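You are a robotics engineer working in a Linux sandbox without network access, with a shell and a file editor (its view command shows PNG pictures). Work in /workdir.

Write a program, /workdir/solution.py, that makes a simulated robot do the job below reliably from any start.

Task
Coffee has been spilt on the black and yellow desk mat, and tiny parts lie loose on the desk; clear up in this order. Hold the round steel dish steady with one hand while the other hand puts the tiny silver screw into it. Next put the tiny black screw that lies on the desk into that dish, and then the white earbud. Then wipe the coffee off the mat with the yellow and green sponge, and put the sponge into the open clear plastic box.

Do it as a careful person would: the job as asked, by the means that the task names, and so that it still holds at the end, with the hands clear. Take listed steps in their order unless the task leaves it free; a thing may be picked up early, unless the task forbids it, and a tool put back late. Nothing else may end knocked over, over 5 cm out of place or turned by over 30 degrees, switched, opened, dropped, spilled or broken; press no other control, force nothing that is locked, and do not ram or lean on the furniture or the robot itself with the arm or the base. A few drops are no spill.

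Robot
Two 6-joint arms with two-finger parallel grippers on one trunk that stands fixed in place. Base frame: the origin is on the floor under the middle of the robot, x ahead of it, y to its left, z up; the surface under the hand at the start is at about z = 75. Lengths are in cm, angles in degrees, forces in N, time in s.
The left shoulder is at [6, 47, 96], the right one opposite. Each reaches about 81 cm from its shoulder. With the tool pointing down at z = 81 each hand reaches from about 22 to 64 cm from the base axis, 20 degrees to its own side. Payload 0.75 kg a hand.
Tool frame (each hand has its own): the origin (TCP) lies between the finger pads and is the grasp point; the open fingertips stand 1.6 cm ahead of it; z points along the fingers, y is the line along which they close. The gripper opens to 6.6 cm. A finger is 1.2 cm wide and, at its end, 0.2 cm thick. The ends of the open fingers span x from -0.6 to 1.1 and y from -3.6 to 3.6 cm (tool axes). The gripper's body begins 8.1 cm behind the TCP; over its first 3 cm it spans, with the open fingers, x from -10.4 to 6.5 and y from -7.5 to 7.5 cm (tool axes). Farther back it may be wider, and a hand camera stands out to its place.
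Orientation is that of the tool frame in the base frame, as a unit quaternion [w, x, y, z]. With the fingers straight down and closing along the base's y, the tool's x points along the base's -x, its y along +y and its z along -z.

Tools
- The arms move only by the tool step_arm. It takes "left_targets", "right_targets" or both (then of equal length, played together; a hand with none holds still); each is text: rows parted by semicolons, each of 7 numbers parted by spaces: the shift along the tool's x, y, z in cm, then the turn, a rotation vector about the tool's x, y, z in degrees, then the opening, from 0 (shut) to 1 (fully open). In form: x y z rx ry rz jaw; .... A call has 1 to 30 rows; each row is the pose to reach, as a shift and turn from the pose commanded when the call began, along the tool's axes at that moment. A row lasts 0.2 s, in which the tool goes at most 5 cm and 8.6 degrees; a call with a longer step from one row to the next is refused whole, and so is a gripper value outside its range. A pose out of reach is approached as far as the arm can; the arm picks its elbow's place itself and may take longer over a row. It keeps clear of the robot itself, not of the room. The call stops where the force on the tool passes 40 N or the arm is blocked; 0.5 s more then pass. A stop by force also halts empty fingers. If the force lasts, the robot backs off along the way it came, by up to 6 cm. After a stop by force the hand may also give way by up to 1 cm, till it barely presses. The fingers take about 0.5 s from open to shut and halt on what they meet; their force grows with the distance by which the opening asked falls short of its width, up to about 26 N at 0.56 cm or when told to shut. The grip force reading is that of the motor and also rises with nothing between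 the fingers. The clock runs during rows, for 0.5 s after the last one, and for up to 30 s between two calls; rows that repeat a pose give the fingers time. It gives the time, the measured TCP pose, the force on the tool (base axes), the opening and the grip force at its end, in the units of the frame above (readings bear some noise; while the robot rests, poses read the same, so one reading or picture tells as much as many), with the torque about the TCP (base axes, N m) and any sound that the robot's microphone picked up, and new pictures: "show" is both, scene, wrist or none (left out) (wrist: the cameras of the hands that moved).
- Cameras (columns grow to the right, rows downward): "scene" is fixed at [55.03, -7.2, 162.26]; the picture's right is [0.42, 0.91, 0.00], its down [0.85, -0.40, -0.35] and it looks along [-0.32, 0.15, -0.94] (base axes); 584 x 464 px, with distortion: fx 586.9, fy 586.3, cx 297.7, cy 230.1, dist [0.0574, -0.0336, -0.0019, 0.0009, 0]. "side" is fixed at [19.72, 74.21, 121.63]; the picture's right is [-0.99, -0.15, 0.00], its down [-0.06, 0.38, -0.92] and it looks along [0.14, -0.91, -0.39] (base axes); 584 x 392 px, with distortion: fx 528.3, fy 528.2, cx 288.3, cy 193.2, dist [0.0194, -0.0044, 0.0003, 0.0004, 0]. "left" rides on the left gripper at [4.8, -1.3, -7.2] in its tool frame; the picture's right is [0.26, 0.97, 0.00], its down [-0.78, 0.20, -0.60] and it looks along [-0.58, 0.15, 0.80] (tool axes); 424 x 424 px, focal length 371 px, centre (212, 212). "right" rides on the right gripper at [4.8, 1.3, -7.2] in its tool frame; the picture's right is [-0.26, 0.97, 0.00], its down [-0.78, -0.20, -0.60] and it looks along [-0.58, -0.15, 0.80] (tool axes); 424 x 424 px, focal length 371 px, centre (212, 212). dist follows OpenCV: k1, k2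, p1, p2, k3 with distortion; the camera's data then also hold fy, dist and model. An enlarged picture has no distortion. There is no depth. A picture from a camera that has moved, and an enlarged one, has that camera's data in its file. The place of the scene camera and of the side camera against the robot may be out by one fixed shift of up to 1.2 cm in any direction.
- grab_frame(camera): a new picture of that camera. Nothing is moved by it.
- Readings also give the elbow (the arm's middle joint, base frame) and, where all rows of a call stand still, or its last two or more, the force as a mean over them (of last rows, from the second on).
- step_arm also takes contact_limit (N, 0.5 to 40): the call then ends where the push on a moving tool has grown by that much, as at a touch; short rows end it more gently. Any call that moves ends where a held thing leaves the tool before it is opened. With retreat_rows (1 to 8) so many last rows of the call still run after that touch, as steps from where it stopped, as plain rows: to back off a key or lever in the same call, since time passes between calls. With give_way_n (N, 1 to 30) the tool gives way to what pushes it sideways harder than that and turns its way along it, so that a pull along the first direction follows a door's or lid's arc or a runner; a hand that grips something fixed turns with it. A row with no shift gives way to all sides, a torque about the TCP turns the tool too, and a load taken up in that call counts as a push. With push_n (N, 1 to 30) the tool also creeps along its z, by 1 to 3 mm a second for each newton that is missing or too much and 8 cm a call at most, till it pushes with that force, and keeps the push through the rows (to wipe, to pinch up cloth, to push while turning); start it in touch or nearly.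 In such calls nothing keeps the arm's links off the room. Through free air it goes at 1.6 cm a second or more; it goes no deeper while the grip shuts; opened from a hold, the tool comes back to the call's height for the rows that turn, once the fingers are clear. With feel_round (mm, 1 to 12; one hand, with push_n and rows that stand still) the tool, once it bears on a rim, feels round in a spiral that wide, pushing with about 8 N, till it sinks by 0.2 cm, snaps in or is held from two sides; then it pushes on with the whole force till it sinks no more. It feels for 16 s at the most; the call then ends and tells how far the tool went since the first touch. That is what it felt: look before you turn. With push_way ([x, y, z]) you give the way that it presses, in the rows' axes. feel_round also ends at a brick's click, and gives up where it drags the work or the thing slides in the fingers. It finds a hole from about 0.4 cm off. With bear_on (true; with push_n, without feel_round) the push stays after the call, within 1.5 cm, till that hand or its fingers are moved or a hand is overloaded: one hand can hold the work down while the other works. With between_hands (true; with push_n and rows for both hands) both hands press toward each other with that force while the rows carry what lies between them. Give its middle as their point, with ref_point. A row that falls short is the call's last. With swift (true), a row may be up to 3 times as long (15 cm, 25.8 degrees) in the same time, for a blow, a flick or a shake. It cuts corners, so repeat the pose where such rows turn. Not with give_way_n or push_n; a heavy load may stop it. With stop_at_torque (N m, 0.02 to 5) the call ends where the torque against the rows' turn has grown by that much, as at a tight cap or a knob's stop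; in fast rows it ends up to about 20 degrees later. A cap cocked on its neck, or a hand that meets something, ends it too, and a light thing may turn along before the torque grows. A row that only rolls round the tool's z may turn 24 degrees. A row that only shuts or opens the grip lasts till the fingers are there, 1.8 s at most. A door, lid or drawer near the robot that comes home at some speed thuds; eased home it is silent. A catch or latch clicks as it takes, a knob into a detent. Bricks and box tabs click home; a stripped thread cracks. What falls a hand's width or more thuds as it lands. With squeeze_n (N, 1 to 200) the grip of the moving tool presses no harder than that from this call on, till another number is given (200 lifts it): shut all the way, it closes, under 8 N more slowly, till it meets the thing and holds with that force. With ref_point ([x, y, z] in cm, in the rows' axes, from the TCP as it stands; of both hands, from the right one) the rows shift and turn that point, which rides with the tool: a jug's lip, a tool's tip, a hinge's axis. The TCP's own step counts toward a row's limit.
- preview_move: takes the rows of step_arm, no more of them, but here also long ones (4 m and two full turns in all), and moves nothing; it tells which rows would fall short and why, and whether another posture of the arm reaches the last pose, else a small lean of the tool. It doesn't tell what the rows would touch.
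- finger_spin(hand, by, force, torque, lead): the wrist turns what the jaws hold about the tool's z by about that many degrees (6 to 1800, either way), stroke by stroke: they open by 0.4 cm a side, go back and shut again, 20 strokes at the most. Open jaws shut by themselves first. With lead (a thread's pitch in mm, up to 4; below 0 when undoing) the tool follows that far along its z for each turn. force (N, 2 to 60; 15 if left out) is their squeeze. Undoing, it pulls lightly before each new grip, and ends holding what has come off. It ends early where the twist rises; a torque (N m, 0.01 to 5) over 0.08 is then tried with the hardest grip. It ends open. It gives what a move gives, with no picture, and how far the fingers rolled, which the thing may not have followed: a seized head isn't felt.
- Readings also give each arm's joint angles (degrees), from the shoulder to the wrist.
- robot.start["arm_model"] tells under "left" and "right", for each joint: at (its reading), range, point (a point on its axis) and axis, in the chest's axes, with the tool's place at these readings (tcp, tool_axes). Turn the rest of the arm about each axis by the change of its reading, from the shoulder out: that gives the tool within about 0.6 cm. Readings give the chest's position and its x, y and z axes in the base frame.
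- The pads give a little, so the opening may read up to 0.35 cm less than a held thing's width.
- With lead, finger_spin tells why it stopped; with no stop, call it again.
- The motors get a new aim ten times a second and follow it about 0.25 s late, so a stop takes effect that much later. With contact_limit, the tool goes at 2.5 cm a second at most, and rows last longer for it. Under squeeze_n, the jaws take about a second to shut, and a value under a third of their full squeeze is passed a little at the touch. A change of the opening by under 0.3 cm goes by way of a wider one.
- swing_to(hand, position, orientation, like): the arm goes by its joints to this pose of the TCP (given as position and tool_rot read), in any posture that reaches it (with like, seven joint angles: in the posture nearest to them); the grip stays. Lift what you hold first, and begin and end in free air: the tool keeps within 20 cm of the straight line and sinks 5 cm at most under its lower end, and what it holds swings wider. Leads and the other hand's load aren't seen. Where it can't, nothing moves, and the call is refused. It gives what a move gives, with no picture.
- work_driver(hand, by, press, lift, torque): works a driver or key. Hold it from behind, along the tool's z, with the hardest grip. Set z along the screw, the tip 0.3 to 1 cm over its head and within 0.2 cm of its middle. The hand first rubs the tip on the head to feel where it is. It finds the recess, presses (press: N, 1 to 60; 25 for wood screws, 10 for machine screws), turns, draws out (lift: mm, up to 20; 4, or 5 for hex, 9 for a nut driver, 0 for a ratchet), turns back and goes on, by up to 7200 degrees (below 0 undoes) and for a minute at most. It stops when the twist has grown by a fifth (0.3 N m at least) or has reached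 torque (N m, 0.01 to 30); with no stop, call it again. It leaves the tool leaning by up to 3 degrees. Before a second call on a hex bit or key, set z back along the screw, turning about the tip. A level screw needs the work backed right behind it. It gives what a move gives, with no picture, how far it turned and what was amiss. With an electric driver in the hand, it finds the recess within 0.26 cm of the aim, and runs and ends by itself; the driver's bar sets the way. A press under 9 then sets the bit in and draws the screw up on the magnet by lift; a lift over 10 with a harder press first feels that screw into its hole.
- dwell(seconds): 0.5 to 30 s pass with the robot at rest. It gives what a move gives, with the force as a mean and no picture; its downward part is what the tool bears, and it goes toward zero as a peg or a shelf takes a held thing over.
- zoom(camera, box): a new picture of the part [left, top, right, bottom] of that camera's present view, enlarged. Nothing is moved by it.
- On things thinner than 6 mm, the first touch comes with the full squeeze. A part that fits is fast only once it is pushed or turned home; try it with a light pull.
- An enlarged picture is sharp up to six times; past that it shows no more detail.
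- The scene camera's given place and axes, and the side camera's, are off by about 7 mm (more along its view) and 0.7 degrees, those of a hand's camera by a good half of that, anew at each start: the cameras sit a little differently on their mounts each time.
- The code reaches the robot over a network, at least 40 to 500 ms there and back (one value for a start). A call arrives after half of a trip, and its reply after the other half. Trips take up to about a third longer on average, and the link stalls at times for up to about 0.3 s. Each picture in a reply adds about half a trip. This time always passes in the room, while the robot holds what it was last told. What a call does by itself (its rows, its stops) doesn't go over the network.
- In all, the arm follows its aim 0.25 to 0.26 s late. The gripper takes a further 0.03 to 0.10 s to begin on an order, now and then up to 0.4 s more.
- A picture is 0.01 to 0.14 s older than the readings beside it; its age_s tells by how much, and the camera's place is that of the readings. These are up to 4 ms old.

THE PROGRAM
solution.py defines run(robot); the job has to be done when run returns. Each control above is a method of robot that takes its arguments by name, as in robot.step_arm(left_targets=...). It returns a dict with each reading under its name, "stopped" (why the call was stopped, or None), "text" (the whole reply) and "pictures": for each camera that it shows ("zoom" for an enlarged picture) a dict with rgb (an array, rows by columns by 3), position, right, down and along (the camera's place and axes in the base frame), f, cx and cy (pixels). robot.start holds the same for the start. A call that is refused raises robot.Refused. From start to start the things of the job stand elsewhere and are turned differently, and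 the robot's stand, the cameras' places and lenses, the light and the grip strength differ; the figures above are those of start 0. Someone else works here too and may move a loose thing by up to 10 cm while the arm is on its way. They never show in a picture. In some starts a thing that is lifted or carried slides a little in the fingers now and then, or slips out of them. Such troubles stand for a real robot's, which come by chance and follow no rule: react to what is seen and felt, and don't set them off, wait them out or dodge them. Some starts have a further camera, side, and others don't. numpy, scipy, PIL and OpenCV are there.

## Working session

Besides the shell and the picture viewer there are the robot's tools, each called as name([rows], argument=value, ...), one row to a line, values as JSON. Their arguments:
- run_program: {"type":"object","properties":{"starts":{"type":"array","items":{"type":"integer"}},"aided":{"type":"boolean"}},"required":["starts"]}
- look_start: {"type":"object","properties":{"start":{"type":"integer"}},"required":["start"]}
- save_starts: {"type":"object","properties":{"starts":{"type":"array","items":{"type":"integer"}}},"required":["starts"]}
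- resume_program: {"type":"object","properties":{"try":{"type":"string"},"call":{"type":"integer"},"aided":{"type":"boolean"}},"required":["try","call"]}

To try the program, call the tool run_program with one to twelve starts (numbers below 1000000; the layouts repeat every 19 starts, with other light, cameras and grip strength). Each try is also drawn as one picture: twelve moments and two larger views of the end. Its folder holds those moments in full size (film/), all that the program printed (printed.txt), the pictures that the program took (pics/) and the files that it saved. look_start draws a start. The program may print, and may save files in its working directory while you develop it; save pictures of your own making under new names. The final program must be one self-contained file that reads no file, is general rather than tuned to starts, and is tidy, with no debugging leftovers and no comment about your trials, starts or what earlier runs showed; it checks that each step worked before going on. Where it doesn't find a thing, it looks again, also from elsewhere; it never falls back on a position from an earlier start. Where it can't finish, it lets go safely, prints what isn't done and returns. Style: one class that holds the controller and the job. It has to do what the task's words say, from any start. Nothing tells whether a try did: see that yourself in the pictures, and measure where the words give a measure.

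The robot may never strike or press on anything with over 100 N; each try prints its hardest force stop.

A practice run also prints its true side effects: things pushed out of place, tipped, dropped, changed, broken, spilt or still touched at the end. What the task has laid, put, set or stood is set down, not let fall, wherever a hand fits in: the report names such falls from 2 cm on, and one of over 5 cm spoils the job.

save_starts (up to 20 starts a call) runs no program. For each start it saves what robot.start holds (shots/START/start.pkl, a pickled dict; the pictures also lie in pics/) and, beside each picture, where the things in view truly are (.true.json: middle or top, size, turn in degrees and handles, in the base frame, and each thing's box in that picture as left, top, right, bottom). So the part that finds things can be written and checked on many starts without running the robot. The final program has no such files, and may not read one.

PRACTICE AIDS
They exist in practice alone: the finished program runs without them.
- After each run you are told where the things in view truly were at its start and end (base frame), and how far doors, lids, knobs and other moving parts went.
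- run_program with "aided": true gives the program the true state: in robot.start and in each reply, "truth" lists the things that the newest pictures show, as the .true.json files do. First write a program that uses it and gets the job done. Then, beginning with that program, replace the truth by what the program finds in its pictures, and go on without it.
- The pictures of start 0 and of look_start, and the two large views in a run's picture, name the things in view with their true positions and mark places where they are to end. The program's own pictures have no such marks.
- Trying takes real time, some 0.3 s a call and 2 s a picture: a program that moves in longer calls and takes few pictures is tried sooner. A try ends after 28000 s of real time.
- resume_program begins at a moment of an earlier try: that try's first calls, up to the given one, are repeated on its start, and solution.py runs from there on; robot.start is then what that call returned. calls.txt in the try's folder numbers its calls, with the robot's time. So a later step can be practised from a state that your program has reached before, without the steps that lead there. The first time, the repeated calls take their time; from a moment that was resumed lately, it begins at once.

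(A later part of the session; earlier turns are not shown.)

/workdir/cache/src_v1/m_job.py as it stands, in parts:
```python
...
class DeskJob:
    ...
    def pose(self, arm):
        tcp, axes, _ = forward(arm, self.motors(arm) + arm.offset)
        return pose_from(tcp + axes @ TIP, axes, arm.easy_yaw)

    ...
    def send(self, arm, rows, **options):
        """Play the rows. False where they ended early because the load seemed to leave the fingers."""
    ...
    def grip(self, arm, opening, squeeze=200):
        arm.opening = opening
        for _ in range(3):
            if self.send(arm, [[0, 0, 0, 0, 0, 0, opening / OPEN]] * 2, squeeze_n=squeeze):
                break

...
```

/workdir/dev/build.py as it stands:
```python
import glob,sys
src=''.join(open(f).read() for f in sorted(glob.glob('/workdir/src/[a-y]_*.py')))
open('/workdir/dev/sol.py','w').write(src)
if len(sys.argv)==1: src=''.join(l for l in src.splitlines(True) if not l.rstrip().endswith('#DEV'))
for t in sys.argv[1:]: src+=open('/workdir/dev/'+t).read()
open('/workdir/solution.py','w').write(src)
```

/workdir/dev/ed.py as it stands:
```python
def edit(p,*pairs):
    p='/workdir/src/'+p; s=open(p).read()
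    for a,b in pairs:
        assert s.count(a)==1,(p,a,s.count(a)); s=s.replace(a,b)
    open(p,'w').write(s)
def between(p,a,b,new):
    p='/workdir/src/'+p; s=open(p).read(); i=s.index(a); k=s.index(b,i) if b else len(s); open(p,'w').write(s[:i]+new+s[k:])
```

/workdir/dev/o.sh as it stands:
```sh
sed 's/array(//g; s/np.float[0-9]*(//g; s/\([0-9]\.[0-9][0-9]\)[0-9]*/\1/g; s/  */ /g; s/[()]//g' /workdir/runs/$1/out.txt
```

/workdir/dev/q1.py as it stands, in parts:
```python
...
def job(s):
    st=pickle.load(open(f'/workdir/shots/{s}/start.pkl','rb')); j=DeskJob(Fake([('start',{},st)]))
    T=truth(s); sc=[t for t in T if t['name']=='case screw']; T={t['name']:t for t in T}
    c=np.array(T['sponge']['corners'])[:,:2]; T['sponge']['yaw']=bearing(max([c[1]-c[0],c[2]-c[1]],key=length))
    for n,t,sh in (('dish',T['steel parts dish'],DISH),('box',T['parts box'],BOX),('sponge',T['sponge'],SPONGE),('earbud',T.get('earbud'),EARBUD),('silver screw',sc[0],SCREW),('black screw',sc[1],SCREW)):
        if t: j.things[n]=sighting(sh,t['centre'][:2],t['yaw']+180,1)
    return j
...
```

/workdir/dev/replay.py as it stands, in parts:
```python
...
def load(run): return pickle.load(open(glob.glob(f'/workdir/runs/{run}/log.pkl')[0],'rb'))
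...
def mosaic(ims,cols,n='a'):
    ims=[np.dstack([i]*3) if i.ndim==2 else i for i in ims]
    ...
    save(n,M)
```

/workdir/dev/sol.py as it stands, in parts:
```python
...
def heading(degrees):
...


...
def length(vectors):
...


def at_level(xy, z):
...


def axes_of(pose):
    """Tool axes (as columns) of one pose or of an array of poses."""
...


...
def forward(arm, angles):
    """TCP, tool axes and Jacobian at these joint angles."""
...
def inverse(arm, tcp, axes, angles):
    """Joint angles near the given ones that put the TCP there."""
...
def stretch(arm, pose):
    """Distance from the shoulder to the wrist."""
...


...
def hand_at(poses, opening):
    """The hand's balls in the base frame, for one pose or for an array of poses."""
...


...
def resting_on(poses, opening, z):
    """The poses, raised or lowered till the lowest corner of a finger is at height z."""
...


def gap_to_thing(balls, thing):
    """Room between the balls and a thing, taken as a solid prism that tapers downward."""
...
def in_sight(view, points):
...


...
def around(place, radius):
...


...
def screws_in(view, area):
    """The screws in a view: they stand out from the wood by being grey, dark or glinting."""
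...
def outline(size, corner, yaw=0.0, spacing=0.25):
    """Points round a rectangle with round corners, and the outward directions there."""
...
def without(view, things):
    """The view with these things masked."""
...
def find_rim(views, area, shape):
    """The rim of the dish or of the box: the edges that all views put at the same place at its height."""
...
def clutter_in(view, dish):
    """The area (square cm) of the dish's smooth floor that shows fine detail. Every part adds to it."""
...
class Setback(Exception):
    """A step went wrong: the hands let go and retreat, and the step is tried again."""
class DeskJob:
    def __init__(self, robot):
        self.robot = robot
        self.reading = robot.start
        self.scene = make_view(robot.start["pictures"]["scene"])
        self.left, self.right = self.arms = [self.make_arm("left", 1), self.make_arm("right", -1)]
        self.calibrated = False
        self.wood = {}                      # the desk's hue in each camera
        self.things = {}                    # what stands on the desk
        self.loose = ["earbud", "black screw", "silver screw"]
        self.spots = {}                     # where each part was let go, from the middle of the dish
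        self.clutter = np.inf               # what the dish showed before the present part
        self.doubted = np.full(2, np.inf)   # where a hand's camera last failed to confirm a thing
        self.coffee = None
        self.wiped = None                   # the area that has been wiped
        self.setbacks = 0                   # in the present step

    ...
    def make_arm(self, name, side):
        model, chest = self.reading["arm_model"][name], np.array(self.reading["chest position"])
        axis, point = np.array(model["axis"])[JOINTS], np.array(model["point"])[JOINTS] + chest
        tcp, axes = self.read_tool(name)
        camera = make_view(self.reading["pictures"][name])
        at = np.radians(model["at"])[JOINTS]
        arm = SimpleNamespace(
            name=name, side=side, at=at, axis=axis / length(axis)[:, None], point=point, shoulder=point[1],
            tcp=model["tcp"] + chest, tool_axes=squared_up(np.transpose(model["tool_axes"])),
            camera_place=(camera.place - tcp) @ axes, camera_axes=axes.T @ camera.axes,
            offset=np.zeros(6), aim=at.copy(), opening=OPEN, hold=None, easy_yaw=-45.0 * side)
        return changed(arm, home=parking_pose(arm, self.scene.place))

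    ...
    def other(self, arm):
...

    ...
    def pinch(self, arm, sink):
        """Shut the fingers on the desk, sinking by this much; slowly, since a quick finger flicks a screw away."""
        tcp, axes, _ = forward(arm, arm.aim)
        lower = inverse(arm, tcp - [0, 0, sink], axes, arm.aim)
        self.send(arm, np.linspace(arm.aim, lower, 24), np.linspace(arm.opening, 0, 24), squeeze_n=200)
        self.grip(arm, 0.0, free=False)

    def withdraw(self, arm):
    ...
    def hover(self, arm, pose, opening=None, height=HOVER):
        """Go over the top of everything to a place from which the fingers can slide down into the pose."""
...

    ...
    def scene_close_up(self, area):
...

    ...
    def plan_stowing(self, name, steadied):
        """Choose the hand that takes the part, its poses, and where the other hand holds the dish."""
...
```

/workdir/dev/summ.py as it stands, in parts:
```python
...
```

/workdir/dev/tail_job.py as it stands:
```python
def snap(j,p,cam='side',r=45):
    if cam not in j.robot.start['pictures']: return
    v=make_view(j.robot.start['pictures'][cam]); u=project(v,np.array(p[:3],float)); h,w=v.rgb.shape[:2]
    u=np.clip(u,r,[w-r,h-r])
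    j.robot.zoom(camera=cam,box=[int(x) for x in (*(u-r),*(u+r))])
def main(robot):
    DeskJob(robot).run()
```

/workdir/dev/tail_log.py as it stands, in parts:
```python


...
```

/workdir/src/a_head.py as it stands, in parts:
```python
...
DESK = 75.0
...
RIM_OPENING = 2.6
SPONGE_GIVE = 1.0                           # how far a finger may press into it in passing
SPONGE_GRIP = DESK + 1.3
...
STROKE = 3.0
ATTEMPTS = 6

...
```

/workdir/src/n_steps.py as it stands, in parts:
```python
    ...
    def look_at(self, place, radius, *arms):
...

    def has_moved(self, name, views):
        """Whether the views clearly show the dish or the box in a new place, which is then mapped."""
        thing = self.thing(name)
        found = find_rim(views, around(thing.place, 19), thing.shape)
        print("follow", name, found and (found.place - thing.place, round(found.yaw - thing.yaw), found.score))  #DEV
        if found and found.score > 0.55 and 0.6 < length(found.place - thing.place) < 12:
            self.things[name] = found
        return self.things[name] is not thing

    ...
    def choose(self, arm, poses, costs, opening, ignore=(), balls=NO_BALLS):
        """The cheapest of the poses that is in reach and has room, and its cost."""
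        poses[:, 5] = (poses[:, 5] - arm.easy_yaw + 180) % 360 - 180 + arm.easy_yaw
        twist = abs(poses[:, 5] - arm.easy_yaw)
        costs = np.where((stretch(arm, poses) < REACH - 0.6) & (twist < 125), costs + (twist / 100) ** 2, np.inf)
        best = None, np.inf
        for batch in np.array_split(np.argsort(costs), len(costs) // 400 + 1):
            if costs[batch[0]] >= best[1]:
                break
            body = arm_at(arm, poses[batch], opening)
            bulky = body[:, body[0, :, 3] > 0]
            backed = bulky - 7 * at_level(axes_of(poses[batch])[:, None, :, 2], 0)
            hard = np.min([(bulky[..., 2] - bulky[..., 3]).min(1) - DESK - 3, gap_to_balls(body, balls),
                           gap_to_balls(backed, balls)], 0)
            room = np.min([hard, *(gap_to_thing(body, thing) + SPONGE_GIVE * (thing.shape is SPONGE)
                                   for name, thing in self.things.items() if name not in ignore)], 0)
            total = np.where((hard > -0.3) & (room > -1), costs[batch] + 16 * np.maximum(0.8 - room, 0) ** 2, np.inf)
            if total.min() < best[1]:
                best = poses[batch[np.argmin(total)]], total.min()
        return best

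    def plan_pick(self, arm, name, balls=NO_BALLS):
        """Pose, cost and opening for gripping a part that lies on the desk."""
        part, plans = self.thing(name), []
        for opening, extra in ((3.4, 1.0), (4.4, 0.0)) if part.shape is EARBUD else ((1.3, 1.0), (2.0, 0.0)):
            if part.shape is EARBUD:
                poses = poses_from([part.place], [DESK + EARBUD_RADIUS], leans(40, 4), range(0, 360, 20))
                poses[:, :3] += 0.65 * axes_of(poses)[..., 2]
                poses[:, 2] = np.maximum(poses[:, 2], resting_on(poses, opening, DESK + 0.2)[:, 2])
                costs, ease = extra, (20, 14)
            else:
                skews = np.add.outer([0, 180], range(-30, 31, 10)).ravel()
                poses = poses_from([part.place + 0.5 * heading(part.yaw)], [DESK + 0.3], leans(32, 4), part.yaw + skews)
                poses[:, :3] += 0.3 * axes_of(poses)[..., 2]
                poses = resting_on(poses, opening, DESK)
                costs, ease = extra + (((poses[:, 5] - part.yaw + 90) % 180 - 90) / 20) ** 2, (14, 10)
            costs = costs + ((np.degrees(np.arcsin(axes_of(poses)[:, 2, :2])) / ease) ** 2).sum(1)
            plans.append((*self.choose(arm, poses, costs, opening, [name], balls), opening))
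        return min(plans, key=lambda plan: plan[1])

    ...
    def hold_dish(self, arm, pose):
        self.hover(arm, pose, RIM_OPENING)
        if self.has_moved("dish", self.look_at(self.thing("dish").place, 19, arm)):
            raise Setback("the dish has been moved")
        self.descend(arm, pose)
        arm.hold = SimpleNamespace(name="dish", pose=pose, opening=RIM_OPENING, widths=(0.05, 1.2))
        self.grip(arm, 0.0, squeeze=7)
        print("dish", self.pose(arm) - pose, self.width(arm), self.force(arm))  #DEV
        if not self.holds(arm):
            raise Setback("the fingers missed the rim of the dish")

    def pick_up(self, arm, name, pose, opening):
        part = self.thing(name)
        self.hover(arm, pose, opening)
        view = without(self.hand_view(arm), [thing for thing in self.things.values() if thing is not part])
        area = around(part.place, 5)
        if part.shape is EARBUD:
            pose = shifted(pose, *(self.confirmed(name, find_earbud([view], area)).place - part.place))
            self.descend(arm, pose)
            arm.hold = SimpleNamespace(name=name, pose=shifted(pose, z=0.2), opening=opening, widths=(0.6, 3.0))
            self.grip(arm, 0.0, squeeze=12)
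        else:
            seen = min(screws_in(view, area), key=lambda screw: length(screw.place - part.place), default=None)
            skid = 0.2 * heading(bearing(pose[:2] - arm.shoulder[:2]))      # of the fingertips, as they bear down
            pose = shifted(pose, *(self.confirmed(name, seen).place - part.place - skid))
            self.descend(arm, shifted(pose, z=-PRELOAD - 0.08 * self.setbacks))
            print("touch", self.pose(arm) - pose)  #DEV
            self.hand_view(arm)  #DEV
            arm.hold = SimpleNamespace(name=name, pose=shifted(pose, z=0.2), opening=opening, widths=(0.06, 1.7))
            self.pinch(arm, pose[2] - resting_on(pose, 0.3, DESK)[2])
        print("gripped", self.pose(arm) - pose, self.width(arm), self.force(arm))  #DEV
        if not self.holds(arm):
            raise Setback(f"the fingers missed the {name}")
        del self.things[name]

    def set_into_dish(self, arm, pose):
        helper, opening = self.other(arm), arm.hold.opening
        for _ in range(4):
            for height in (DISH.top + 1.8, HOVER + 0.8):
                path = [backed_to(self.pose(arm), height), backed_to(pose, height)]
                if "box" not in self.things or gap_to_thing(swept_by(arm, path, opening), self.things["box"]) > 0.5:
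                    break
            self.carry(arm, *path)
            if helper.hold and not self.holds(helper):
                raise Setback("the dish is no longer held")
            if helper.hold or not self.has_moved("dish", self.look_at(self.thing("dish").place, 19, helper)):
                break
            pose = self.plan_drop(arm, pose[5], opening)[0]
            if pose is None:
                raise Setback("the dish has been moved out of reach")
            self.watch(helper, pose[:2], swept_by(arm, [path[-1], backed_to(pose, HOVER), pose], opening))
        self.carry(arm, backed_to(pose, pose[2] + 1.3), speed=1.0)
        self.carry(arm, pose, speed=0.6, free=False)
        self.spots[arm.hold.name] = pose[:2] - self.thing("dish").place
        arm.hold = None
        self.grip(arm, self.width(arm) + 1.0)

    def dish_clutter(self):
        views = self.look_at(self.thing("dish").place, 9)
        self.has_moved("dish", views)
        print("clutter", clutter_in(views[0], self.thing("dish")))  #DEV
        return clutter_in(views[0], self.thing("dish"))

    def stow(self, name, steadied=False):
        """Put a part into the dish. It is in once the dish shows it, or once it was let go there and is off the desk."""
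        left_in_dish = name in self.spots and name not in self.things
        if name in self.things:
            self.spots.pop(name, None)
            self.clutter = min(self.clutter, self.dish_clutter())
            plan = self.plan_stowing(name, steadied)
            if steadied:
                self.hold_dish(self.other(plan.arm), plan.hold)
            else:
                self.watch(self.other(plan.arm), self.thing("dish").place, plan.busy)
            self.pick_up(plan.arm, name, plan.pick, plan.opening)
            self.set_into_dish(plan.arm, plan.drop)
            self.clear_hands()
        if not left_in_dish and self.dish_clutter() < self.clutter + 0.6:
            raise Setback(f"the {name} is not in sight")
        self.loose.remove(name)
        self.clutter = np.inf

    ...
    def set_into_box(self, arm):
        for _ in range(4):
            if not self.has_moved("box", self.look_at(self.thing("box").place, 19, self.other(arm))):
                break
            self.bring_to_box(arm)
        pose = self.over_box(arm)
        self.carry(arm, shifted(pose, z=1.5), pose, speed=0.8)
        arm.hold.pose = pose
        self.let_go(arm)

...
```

resume_program(try="032_start13", call=70, aided=true)

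```text
start 13: the program ran to its end; ended at 948 s after 274 calls; force stops 0; side effects: sponge was laid on the spill, not wiped over it; picture: runs/033_start13/film.png
truly, at the start (base frame, cm): steel parts dish middle [41.0, -4.0, 77.1], turned -90.0 degrees; case screw middle [39.7, 8.5, 75.3], turned 59.0 degrees; parts dish top [41.0, -4.0, 76.4], turned -90.0 degrees; case screw middle [32.3, 6.0, 75.3], turned -4.0 degrees; earbud middle [34.9, -26.6, 76.1], turned 65.0 degrees; sponge middle [38.9, 15.2, 76.6]; screw tub top [50.0, 11.0, 75.4], turned -90.0 degrees; parts box middle [50.0, 11.0, 78.0], turned -90.0 degrees; soldering iron middle [62.2, -7.8, 78.8], turned -90.0 degrees; circuit board middle [60.6, -23.2, 76.0], turned -86.0 degrees; video adapter cover middle [34.3, 42.9, 77.6], turned -37.0 degrees; iron stand middle [62.2, -8.2, 77.3], turned -90.0 degrees; circuit board middle [60.6, -32.2, 76.0], turned -114.0 degrees
truly, at the end (base frame, cm): steel parts dish middle [41.0, -4.0, 77.1], turned -90.0 degrees; case screw middle [39.7, 8.5, 75.3], turned 59.0 degrees; parts dish top [41.0, -4.0, 76.4], turned -90.0 degrees; case screw middle [48.8, -23.2, 75.2], turned 2.0 degrees; earbud middle [34.9, -26.6, 76.1], turned 65.0 degrees; sponge middle [38.9, 15.2, 76.6]; screw tub top [50.0, 11.0, 75.4], turned -90.0 degrees; circuit board middle [60.6, -23.2, 76.0], turned -86.0 degrees; circuit board middle [60.6, -32.2, 76.0], turned -114.0 degrees; circuit board middle [68.4, -24.6, 76.0], turned -59.0 degrees; solder wick middle [59.5, -38.5, 75.4], turned -115.0 degrees; iron stand middle [62.2, -8.2, 77.3], turned -90.0 degrees; soldering iron middle [62.2, -7.8, 78.8], turned -90.0 degrees; memory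 chip middle [58.4, -43.8, 75.3], turned -66.0 degrees; capacitor middle [76.2, -25.3, 75.6], turned -55.0 degrees; memory chip middle [62.2, -46.2, 75.3], turned -128.0 degrees
truly, parts that move: soldering station switch turns from 0 (shut) to 44 (open) degrees: -0 at the start, -0 to -0 on the way, -0 at the end; right key slides from 0 (shut) to 4 (open) mm: -0 at the start, -0 to -0 on the way, -0 at the end; down key slides from 0 (shut) to 4 (open) mm: -0 at the start, -0 to -0 on the way, -0 at the end; temperature dial turns from 0 (shut) to 270 (open) degrees: 0 at the start, 0 to 0 on the way, 0 at the end; left key slides from 0 (shut) to 4 (open) mm: -0 at the start, -0 to -0 on the way, -0 at the end; fan rotor turns from 0 (shut) to 360 (open) degrees: 0 at the start, 0 to 0 on the way, 0 at the end; eraser timer dial turns from 0 (shut) to 270 (open) degrees: 0 at the start, 0 to 0 on the way, 0 at the end
```

```bash
cd /workdir/dev; sh o.sh 033_start13 | cut -c1-130 | sed 's/\[ /[/g' | head -60
```

```text
[7] sq8 0 0 0 rear 0.57 5.9 0.57 6.3 t6 [0.37 -0.15 0.14] ax0.1 lat-0.2 dy3
[18] sq3 0 0 0 rear 1.47 1.6 0.57 4.8 t73 [-0.05 -0.05 0.11] ax0.0 lat0.0 dy0
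[29] pos 0 0 0 rear 0.55 11.0 0.55 10.8 t11 [0.02 -0.24 0.12] ax0.2 lat-0.3 dy-6
[40] sq8 24 0 20 rear 0.57 8.1 0.57 7.3 t6 [0.17 -0.51 -0.09] ax0.1 lat-0.4 dy18
[51] sq3 24 0 20 rear 0.57 4.7 0.57 5.1 t6 [0.14 -0.58 -0.11] ax0.1 lat-0.4 dy18
[62] pos 24 0 20 rear 0.53 9.7 0.55 10.4 t11 [0.04 -0.02 -0.13] ax0.1 lat-0.2 dy8
[73] sq8 24 0 -20 rear 0.57 8.4 0.57 7.8 t6 [0.18 0.01 -0.12] ax0.3 lat-0.4 dy-16
[84] sq3 24 0 -20 rear 0.55 5.4 0.55 5.7 t6 [0.14 0.15 -0.13] ax0.2 lat-0.1 dy-11
[95] pos 24 0 -20 rear 0.53 8.3 0.53 8.3 t11 [-0.02 0.09 -0.11] ax0.2 lat-0.3 dy-14
[106] sq8 24 -18 20 rear 0.53 8.4 0.55 7.9 t6 [0.02 -0.59 -0.07] ax0.4 lat-0.3 dy3
[117] sq3 24 -18 20 rear 0.06 0.0 0.0 26.1 t6 [-0.08 0.04 -0.17] ax-0.1 lat-1.2 dy-36
[124] pos 24 -18 20 rear 0.4 0.0 0.4 0.0 t7 [0.16 0.32 0.16] ax0.1 lat-0.2 dy-3
[132] sq8 24 -18 -20 fwd 0.0 10.8 0.0 11.2 t6 [0.1 -0.57 -0.2 ] ax-3.0 lat-3.7 dy-159
[139] sq3 24 -18 -20 rear 0.0 25.2 0.0 25.5 t6 [-0.15 -0.59 -0.21] ax1.4 lat-1.7 dy41
[147] pos -24 -18 -20 fwd 0.42 0.1 0.42 0.0 t7 [0.16 0.68 -0.04] ax-0.9 lat0.9 dy31
[154] sq8 24 0 20 fwd 0.55 8.7 0.55 8.4 t6 [0.57 -0.29 -0.1 ] ax0.1 lat-0.4 dy6
[165] sq3 -24 0 20 fwd 0.57 5.1 0.57 5.8 t6 [0.11 -0.06 -0.11] ax0.1 lat0.1 dy7
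[176] pos -24 0 20 fwd 0.53 9.6 0.55 9.9 t6 [0.16 0.03 -0.12] ax0.0 lat0.1 dy7
[187] sq8 -24 0 -20 fwd 0.55 7.8 0.55 8.6 t6 [0.42 0.26 -0.08] ax-0.2 lat0.3 dy-8
[198] sq3 -24 0 -20 fwd 0.57 4.5 0.59 5.9 t6 [0.1 -0.15 -0.1 ] ax-0.1 lat0.2 dy-19
[209] pos -24 0 -20 fwd 0.53 11.3 0.53 11.3 t6 [0.18 0.06 -0.11] ax0.0 lat0.4 dy-10
[221] sq8 -24 -18 20 rear 0.0 25.5 0.0 25.8 t7 [0.15 0.65 -0.2 ] ax0.9 lat1.0 dy-35
[229] sq3 24 -18 20 fwd 0.57 5.1 0.57 5.0 t6 [-0.08 -0.5 -0.05] ax0.1 lat-0.4 dy14
[240] pos -24 -18 20 fwd 0.53 8.1 0.53 8.8 t6 [0.47 0.06 -0.07] ax0.0 lat0.2 dy4
[251] sq8 -24 -18 -20 fwd 0.25 12.6 0.25 13.0 t6 [0.51 0.01 -0.12] ax0.9 lat0.1 dy63
[262] sq3 -24 -18 -20 fwd 0.32 4.0 0.32 3.3 t6 [0.18 -0.13 -0.06] ax0.4 lat0.3 dy3
[273] pos -24 -18 -20 fwd 0.29 0.0 0.29 0.0 t7 [0.5 0.53 -0.06] ax-0.9 lat-0.9 dy164
```

```bash
cd /workdir/dev; cp -r ../src ../cache/src_031; python3 - <<'EOF'
from ed import edit
edit('m_job.py',('''        """Shut the fingers on the desk, sinking by this much; slowly, since a quick finger flicks a screw away."""
        tcp, axes, _ = forward(arm, arm.aim)
        lower = inverse(arm, tcp - [0, 0, sink], axes, arm.aim)
        self.send(arm, np.linspace(arm.aim, lower, 24), np.linspace(arm.opening, 0, 24), squeeze_n=200)
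        self.grip(arm, 0.0, free=False)
''','''        """Shut the fingers on the desk, sinking by this much. A quick or hard pinch can shoot a screw away."""
        tcp, axes, _ = forward(arm, arm.aim)
        lower = inverse(arm, tcp - [0, 0, sink], axes, arm.aim)
        self.send(arm, [*np.linspace(arm.aim, lower, 16)] + [lower] * 12, [*np.linspace(arm.opening, 0, 24)] + [0.0] * 4,
                  squeeze_n=9)
'''))
edit('n_steps.py',
('''            costs = costs + ((np.degrees(np.arcsin(axes_of(poses)[:, 2, :2])) / ease) ** 2).sum(1)
''','''            costs = costs + (np.degrees(np.arcsin(abs(axes_of(poses)[:, 2, :2]))) / ease).sum(1) ** 2
'''),
('costs[batch] + 16 * np.maximum','costs[batch] + 10 * np.maximum'),
('widths=(0.06, 1.7))','widths=(0.13, 1.7))'),
('self.pinch(arm, pose[2] - resting_on(pose, 0.3, DESK)[2])','self.pinch(arm, 1.5 * (pose[2] - resting_on(pose, 0.3, DESK)[2]))'))
edit('a_head.py',('SPONGE_GIVE = 1.0 ','SPONGE_GIVE = 0.6 '),('ATTEMPTS = 6','ATTEMPTS = 8'))
EOF
python3 build.py tail_log.py tail_job.py; python3 q1.py 'range(19)' | cut -c1-200
```

```text
0  | l pr[-5. -7.] sk0 y-10 o2.0 r0.6 dl29 c3 | r pr[ 1. 16.] sk20 y-5 o2.0 r0.5 dl0 c6 | r pr[-6.  0.] sk68 y40 o4.4 r0.8 dl0 c1 5s
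1  | l pr[-9.  0.] sk0 y-65 o2.0 r1.7 dl40 c3 | l pr[0. 0.] sk0 y-78 o2.0 r2.1 dl38 c4 | r pr[0. 0.] sk85 y40 o4.4 r4.0 dl0 c0 3s
2  | l pr[0. 0.] sk0 y-114 o2.0 r1.4 dl29 c2 | l pr[9. 1.] sk10 y68 o2.0 r0.1 dl7 c3 | r pr[0. 0.] sk24 y60 o4.4 r1.6 dl0 c0 4s
3  | l pr[0. 0.] sk-10 y-40 o2.0 r0.7 dl29 c2 | l pr[-9.  2.] sk0 y-38 o2.0 r0.7 dl0 c1 | r pr[0. 0.] sk-21 y40 o4.4 r2.3 dl0 c0 3s
4  | l pr[0. 0.] sk0 y-169 o2.0 r0.7 dl25 c4 | r pr[-11.   0.] sk0 y43 o2.0 r2.1 dl0 c1 | r pr[0. 0.] sk-19 y40 o4.4 r8.2 dl0 c0 5s
5  | l pr[0. 0.] sk0 y31 o2.0 r1.5 dl35 c3 | l pr[-8. -2.] sk-10 y14 o2.0 r0.7 dl29 c3 | r pr[0. 0.] sk18 y40 o4.4 r3.9 dl7 c1 2s
6  | l pr[0. 0.] sk0 y-133 o2.0 r2.0 dl29 c3 | r pr[-11.  -0.] sk0 y46 o2.0 r2.3 dl0 c1 | r pr[0. 0.] sk-45 y60 o4.4 r1.8 dl0 c0 3s
7  | l pr[0. 0.] sk0 y-45 o2.0 r0.6 dl30 c2 | r pr[-5. -3.] sk0 y81 o2.0 r3.4 dl0 c1 | r pr[0. 0.] sk11 y40 o4.4 r6.6 dl0 c0 3s
8  | l pr[-6.  1.] sk0 y-51 o2.0 r3.1 dl29 c2 | l pr[-14.  -3.] sk10 y-21 o1.3 r0.4 dl7 c5 | r pr[0. 0.] sk-77 y40 o4.4 r2.9 dl0 c0 4s
9  | l pr[0. 4.] sk10 y-96 o2.0 r0.6 dl31 c3 | l pr[0. 0.] sk-20 y-103 o2.0 r0.7 dl7 c2 | r pr[0. 0.] sk-45 y40 o4.4 r2.6 dl0 c0 3s
10  | l pr[7. 4.] sk-30 y-60 o1.3 r-0.4 dl31 c9 | l pr[-12.   1.] sk0 y-5 o2.0 r0.6 dl7 c2 | r pr[0. 0.] sk-41 y40 o4.4 r2.7 dl0 c0 4s
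11  | l pr[0. 0.] sk0 y-98 o2.0 r0.5 dl31 c2 | l pr[  0. -12.] sk10 y0 o1.3 r0.5 dl7 c5 | r pr[0. 0.] sk-66 y40 o4.4 r3.1 dl0 c0 2s
12  | l pr[-6. -0.] sk0 y-40 o2.0 r0.8 dl29 c2 | l pr[0. 0.] sk0 y-11 o2.0 r1.7 dl7 c1 | r pr[0. 0.] sk-20 y40 o4.4 r4.9 dl10 c1 2s
13  | l pr[0. 0.] sk0 y-121 o2.0 r1.0 dl29 c3 | l pr[0. 0.] sk0 y-4 o2.0 r2.1 dl7 c1 | r pr[0. 0.] sk-25 y40 o4.4 r9.9 dl0 c0 3s
14  | l pr[-4.  1.] sk0 y-18 o2.0 r1.9 dl31 c2 | l pr[0. 0.] sk0 y-9 o2.0 r1.9 dl20 c1 | r pr[0. 0.] sk-66 y40 o4.4 r3.6 dl0 c0 5s
15  | l pr[-8.  4.] sk-10 y-3 o1.3 r-0.2 dl31 c6 | l pr[ -1. -12.] sk10 y-6 o1.3 r-0.1 dl7 c4 | r pr[0. 0.] sk68 y40 o4.4 r12.4 dl10 c1 2s
16  | l pr[0. 0.] sk0 y-83 o2.0 r4.0 dl29 c2 | l pr[-3.  2.] sk0 y-33 o2.0 r0.8 dl7 c1 | r pr[0. 0.] sk37 y40 o4.4 r4.6 dl0 c0 3s
17  | l pr[-27.   0.] sk10 y-27 o2.0 r0.6 dl35 c7 | r pr[-12.  -3.] sk10 y86 o2.0 r0.6 dl0 c3 | r pr[0. 0.] sk-52 y40 o4.4 r12.9 dl0 c0 4s
18  | l pr[0. 0.] sk0 y-43 o2.0 r0.1 dl29 c2 | l pr[3. 5.] sk-10 y-162 o2.0 r0.8 dl7 c3 | r pr[0. 0.] sk81 y40 o4.4 r4.2 dl0 c0 3s
```

```bash
cd /workdir/dev; cat > l3.py <<'EOF'
from q1 import *
import sol; sol.print=lambda *a:0
np.set_printoptions(precision=1,suppress=True)
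print(pickle.load(open('/workdir/shots/0/start.pkl','rb'))['arm_model']['left']['range'])
ims=[]
for s,n in ((10,'silver screw'),(15,'silver screw'),(15,'black screw'),(0,'black screw'),(17,'silver screw'),(11,'black screw')):
    j=job(s)
    if n[0]=='b': del j.things['silver screw']
    P=j.plan_stowing(n,n[0]=='s'); c=j.things[n].place
    im=np.full((480,480,3),255,np.uint8); px=lambda p:tuple(((np.array(p[:2])-c)[::-1]*20+240).astype(int).tolist())
    for k,t in j.things.items():
        for p in outline(t.shape.size,t.shape.corner,t.yaw,.1)[0]+t.place: cv2.circle(im,px(p),1,(0,0,0),-1)
    for b in hand_at(P.pick,P.opening):
        if b[2]<81.2: cv2.circle(im,px(b),2,(255,0,0) if b[2]<78.2 else (0,160,0) if b[2]<79.2 else (0,0,255),-1)
    cv2.putText(im,f'{s} {n}',(3,16),0,.55,(255,0,0),2); ims.append(im)
    print(s,n,{k:round(float(gap_to_thing(hand_at(P.pick,P.opening),t)),1) for k,t in j.things.items()},c,round(stretch(P.arm,P.pick),1))
mosaic(ims,3)
EOF
python3 l3.py
```

```text
[[-175.0, 175.0], [-104.0, 70.0], [0.0, 0.0], [2.0, 178.0], [-175.0, 175.0], [-105.0, 126.0], [-175.0, 175.0]]
10 silver screw {'dish': 2.5, 'box': 4.9, 'sponge': -0.4, 'earbud': 15.2, 'silver screw': -0.0, 'black screw': 5.5} [35.2  6.9] 51.6
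15 silver screw {'dish': 0.5, 'box': 5.2, 'sponge': -0.2, 'earbud': 27.6, 'silver screw': 0.5, 'black screw': 1.0} [41.7 11.7] 49.5
15 black screw {'dish': 0.6, 'box': 2.1, 'sponge': -0.1, 'earbud': 29.9, 'black screw': 0.5} [44.6 11.1] 50.3
0 black screw {'dish': 0.5, 'box': 0.7, 'sponge': 9.4, 'earbud': 1.8, 'black screw': 0.4} [45.9  0.1] 57.2
17 silver screw {'dish': 0.6, 'box': 13.2, 'sponge': 8.7, 'earbud': 25.0, 'silver screw': 0.8, 'black screw': 10.8} [36.3 -9.9] 57.4
11 black screw {'dish': 0.5, 'box': 2.4, 'sponge': 0.8, 'earbud': 20.6, 'black screw': 0.3} [40.5  5.6] 50.2
```

View /workdir/view/a.png

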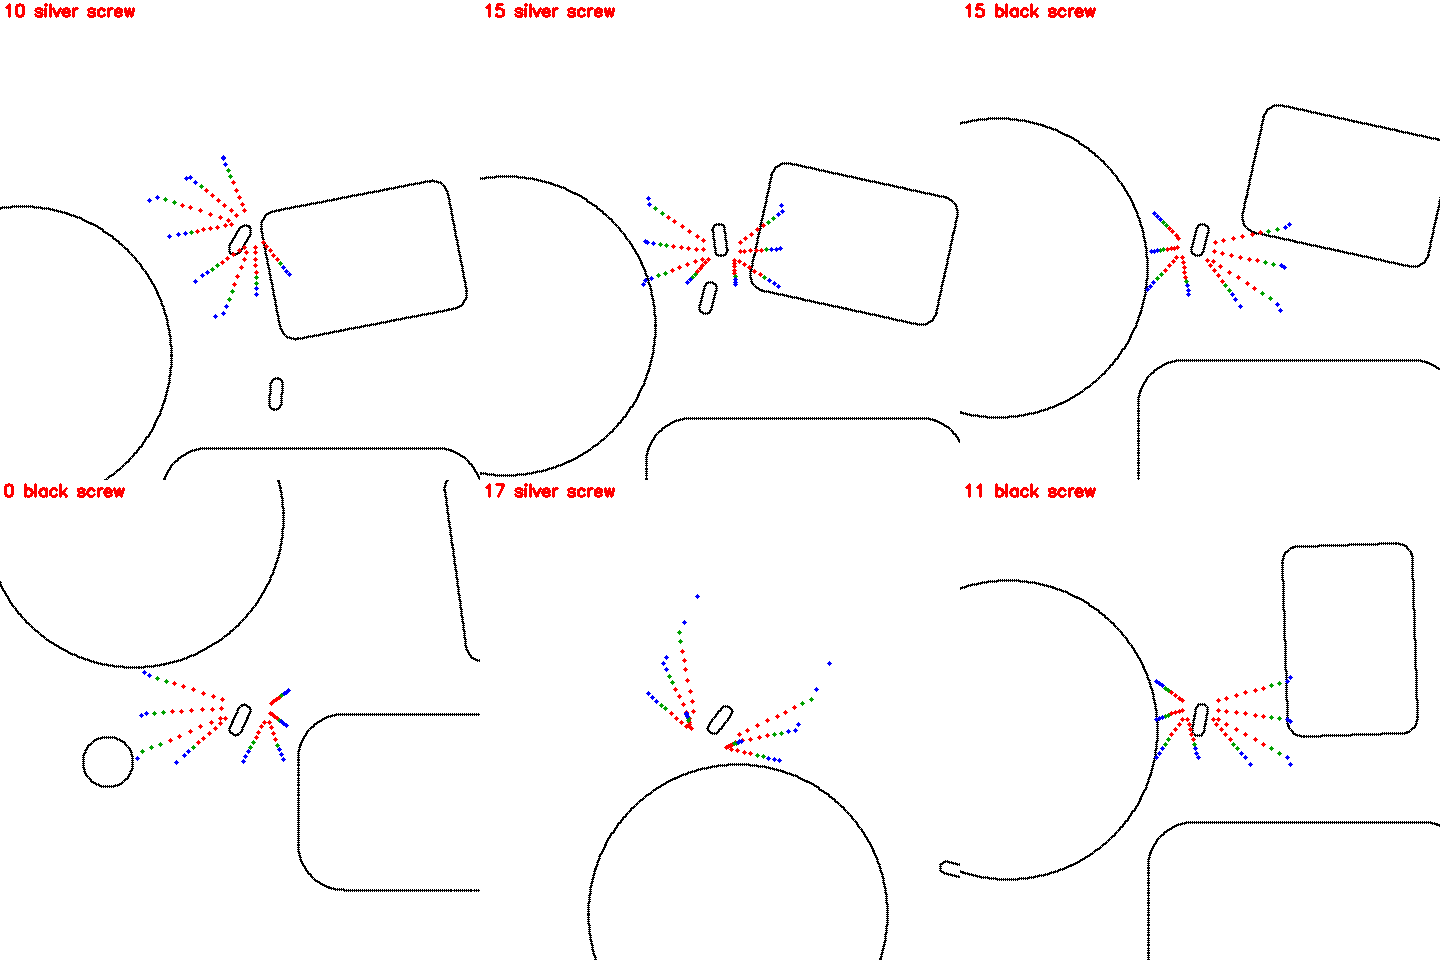

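```bash
cd /workdir/dev; python3 - <<'EOF'
from ed import edit
edit('n_steps.py',
('''    def has_moved(self, name, views):
        """Whether the views clearly show the dish or the box in a new place, which is then mapped."""
        thing = self.thing(name)
        found = find_rim(views, around(thing.place, 19), thing.shape)
''','''    def has_moved(self, name, *arms):
        """Whether the cameras clearly show the dish or the box in a new place, which is then mapped."""
        thing = self.thing(name)
        found = find_rim(self.look_at(thing.place, 19, *arms), around(thing.place, 19), thing.shape)
'''),
('''self.has_moved("dish", self.look_at(self.thing("dish").place, 19, arm))''','''self.has_moved("dish", arm)'''),
('''self.has_moved("dish", self.look_at(self.thing("dish").place, 19, helper))''','''self.has_moved("dish", helper)'''),
('''self.has_moved("box", self.look_at(self.thing("box").place, 19, self.other(arm)))''','''self.has_moved("box", self.other(arm))'''),
('''        views = self.look_at(self.thing("dish").place, 9)
        self.has_moved("dish", views)
        print("clutter", clutter_in(views[0], self.thing("dish")))  #DEV
        return clutter_in(views[0], self.thing("dish"))
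''','''        self.has_moved("dish")
        dish = self.thing("dish")
        return clutter_in(self.scene_close_up(around(dish.place, 9)), dish)
'''),
('''        self.hover(arm, pose, opening)
        view = without(''','''        self.hover(arm, pose, opening)
        if not self.other(arm).hold and self.has_moved("dish", self.other(arm)):
            raise Setback("the dish has been moved")
        view = without('''),
('''            seen = min(screws_in(view, area), key=lambda screw: length(screw.place - part.place), default=None)
''','''            behind_rim = not in_sight(view, at_level(part.place + heading(np.arange(0, 360, 45)), DESK)).all()
            seen = part if behind_rim else min(screws_in(view, area), default=None,
                                               key=lambda screw: length(screw.place - part.place))
'''),
('''        if not left_in_dish and self.dish_clutter() < self.clutter + 0.6:
''','''        print("clutter", self.clutter, self.dish_clutter())  #DEV
        if not left_in_dish and self.dish_clutter() < self.clutter + 0.6:
'''))
EOF
python3 build.py tail_log.py tail_job.py; for r in ../runs/031*; do sh o.sh $(basename $r) | grep -A1 "plan.*screw\|seen" | grep seen | cut -c1-50 | tr '\n' ' '; echo; done
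```

```text
[69] seen [ 0.04, -0.04], -2, 0.94, 0.01 [91] seen [-0.01, 0.02], 1, 1.09, -1.00 [160] seen [-0. , 0.08], 3, 1.00, -1.21 [229] seen None [229] Setback: the black screw is not seen where i [292] seen None [361] seen None [361] Setback: the black screw is not seen where i [424] seen None [446] seen [0.02, 0.06], 0, 0.84, 0.0 [464] seen [-0.07, 0.13], 0, 0.86, 0.0 
[69] seen [ 0.04, -0.03], 0, 0.91, -0.26 [91] seen None [91] Setback: the black screw is not seen where it [155] seen None [177] seen [0.05, 0.15], 0, 0.76, 0.0 [195] seen [-0.04, -0.08], 0, 0.85, 0.0 
[70] seen [ 0.11, -0.12], 3, 0.48, -0.03 [92] seen [0.04, 0.01], 360, 1.20, -1.39 [114] seen [0.03, 0.16], 0, 0.77, 0.0 [132] seen [0.03, 0.36], -9, 0.84, 0.0 
[69] seen [-0.11, -0.15], 0, 0.75, -0.03 [91] seen [ 0.01, -0. ], 0, 1.12, -1.18 [113] seen [0.06, 0.09], 0, 0.83, 0.0 [131] seen [-0.11, 0. ], 0, 0.83, 0.0 
[69] seen [-0.05, 0.01], -4, 0.98, -0.19 [91] seen [0. , 0.06], -4, 1.16, -1.28 [113] seen [0.06, 0. ], 0, 0.87, 0.0 [131] seen [-0.06, 0.05], 0, 0.82, 0.0 
[69] seen [ 0.05, -0.11], -2, 0.89, -0.09 [91] seen [-0. , -0.03], 363, 1.21, -1.29 [113] seen [0.03, 0.16], 0, 0.88, 0.0 [131] seen [-0.06, 0.13], 0, 0.84, 0.0 
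[69] seen [-0.01, 0.02], -1, 0.94, -0.07 [90] seen [0.04, 0.02], 358, 1.23, -1.12 [111] seen [0.04, 0.17], 0, 0.88, 0.0 [131] seen [0.26, 0.38], -4, 0.84, 0.0 
[70] seen [ 0.07, -0.04], 363, 1.07, -0.28 [91] seen [-0.05, 0.01], -4, 1.11, -1.14 [112] seen [ 0.08, -0.01], 0, 0.89, 0.0 [130] seen [-0.02, 0.04], 0, 0.90, 0.0 
[69] seen [ 0.1, -0.1], 6, 0.53, -0.02 [91] seen [0.08, 0.01], 359, 1.17, -1.31 [113] seen [0.06, 0.09], 0, 0.85, 0.0 [131] seen [0.48, 2.35], -11, 0.72, 0.0 [131] Setback: the sponge is not seen where it was [193] seen [0. , 0.06], 0, 0.85, 0.0 
[138] seen [-0.01, -0.01], -2, 0.86, -0.04 [160] seen [ 0.05, -0.01], -1, 0.84, -1.04 [181] seen [ 0.09, -0.03], 0, 0.81, 0.0 [200] seen [0.06, 0. ], 0, 0.83, 0.0 
```

```bash
cd /workdir/dev; python3 - <<'EOF'
from ed import edit
edit('n_steps.py',
('''            behind_rim = not in_sight(view, at_level(part.place + heading(np.arange(0, 360, 45)), DESK)).all()
            seen = part if behind_rim else min(screws_in(view, area), default=None,
                                               key=lambda screw: length(screw.place - part.place))
''','''            hidden = not in_sight(view, at_level(part.place + heading(np.arange(0, 360, 45)), DESK)).all()
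            seen = min(screws_in(view, area), key=lambda screw: length(screw.place - part.place),
                       default=part if hidden else None)
'''))
EOF
python3 build.py tail_log.py tail_job.py; python3 -c "
import random; random.seed(1)
print([19*random.randrange(100,50000)+l for l in (8,0,4,18,10,15,11,17,9,2,1,5)])"
```

```text
[169203, 710657, 80469, 319522, 148723, 618807, 949441, 561600, 589940, 813240, 474583, 263326]
```

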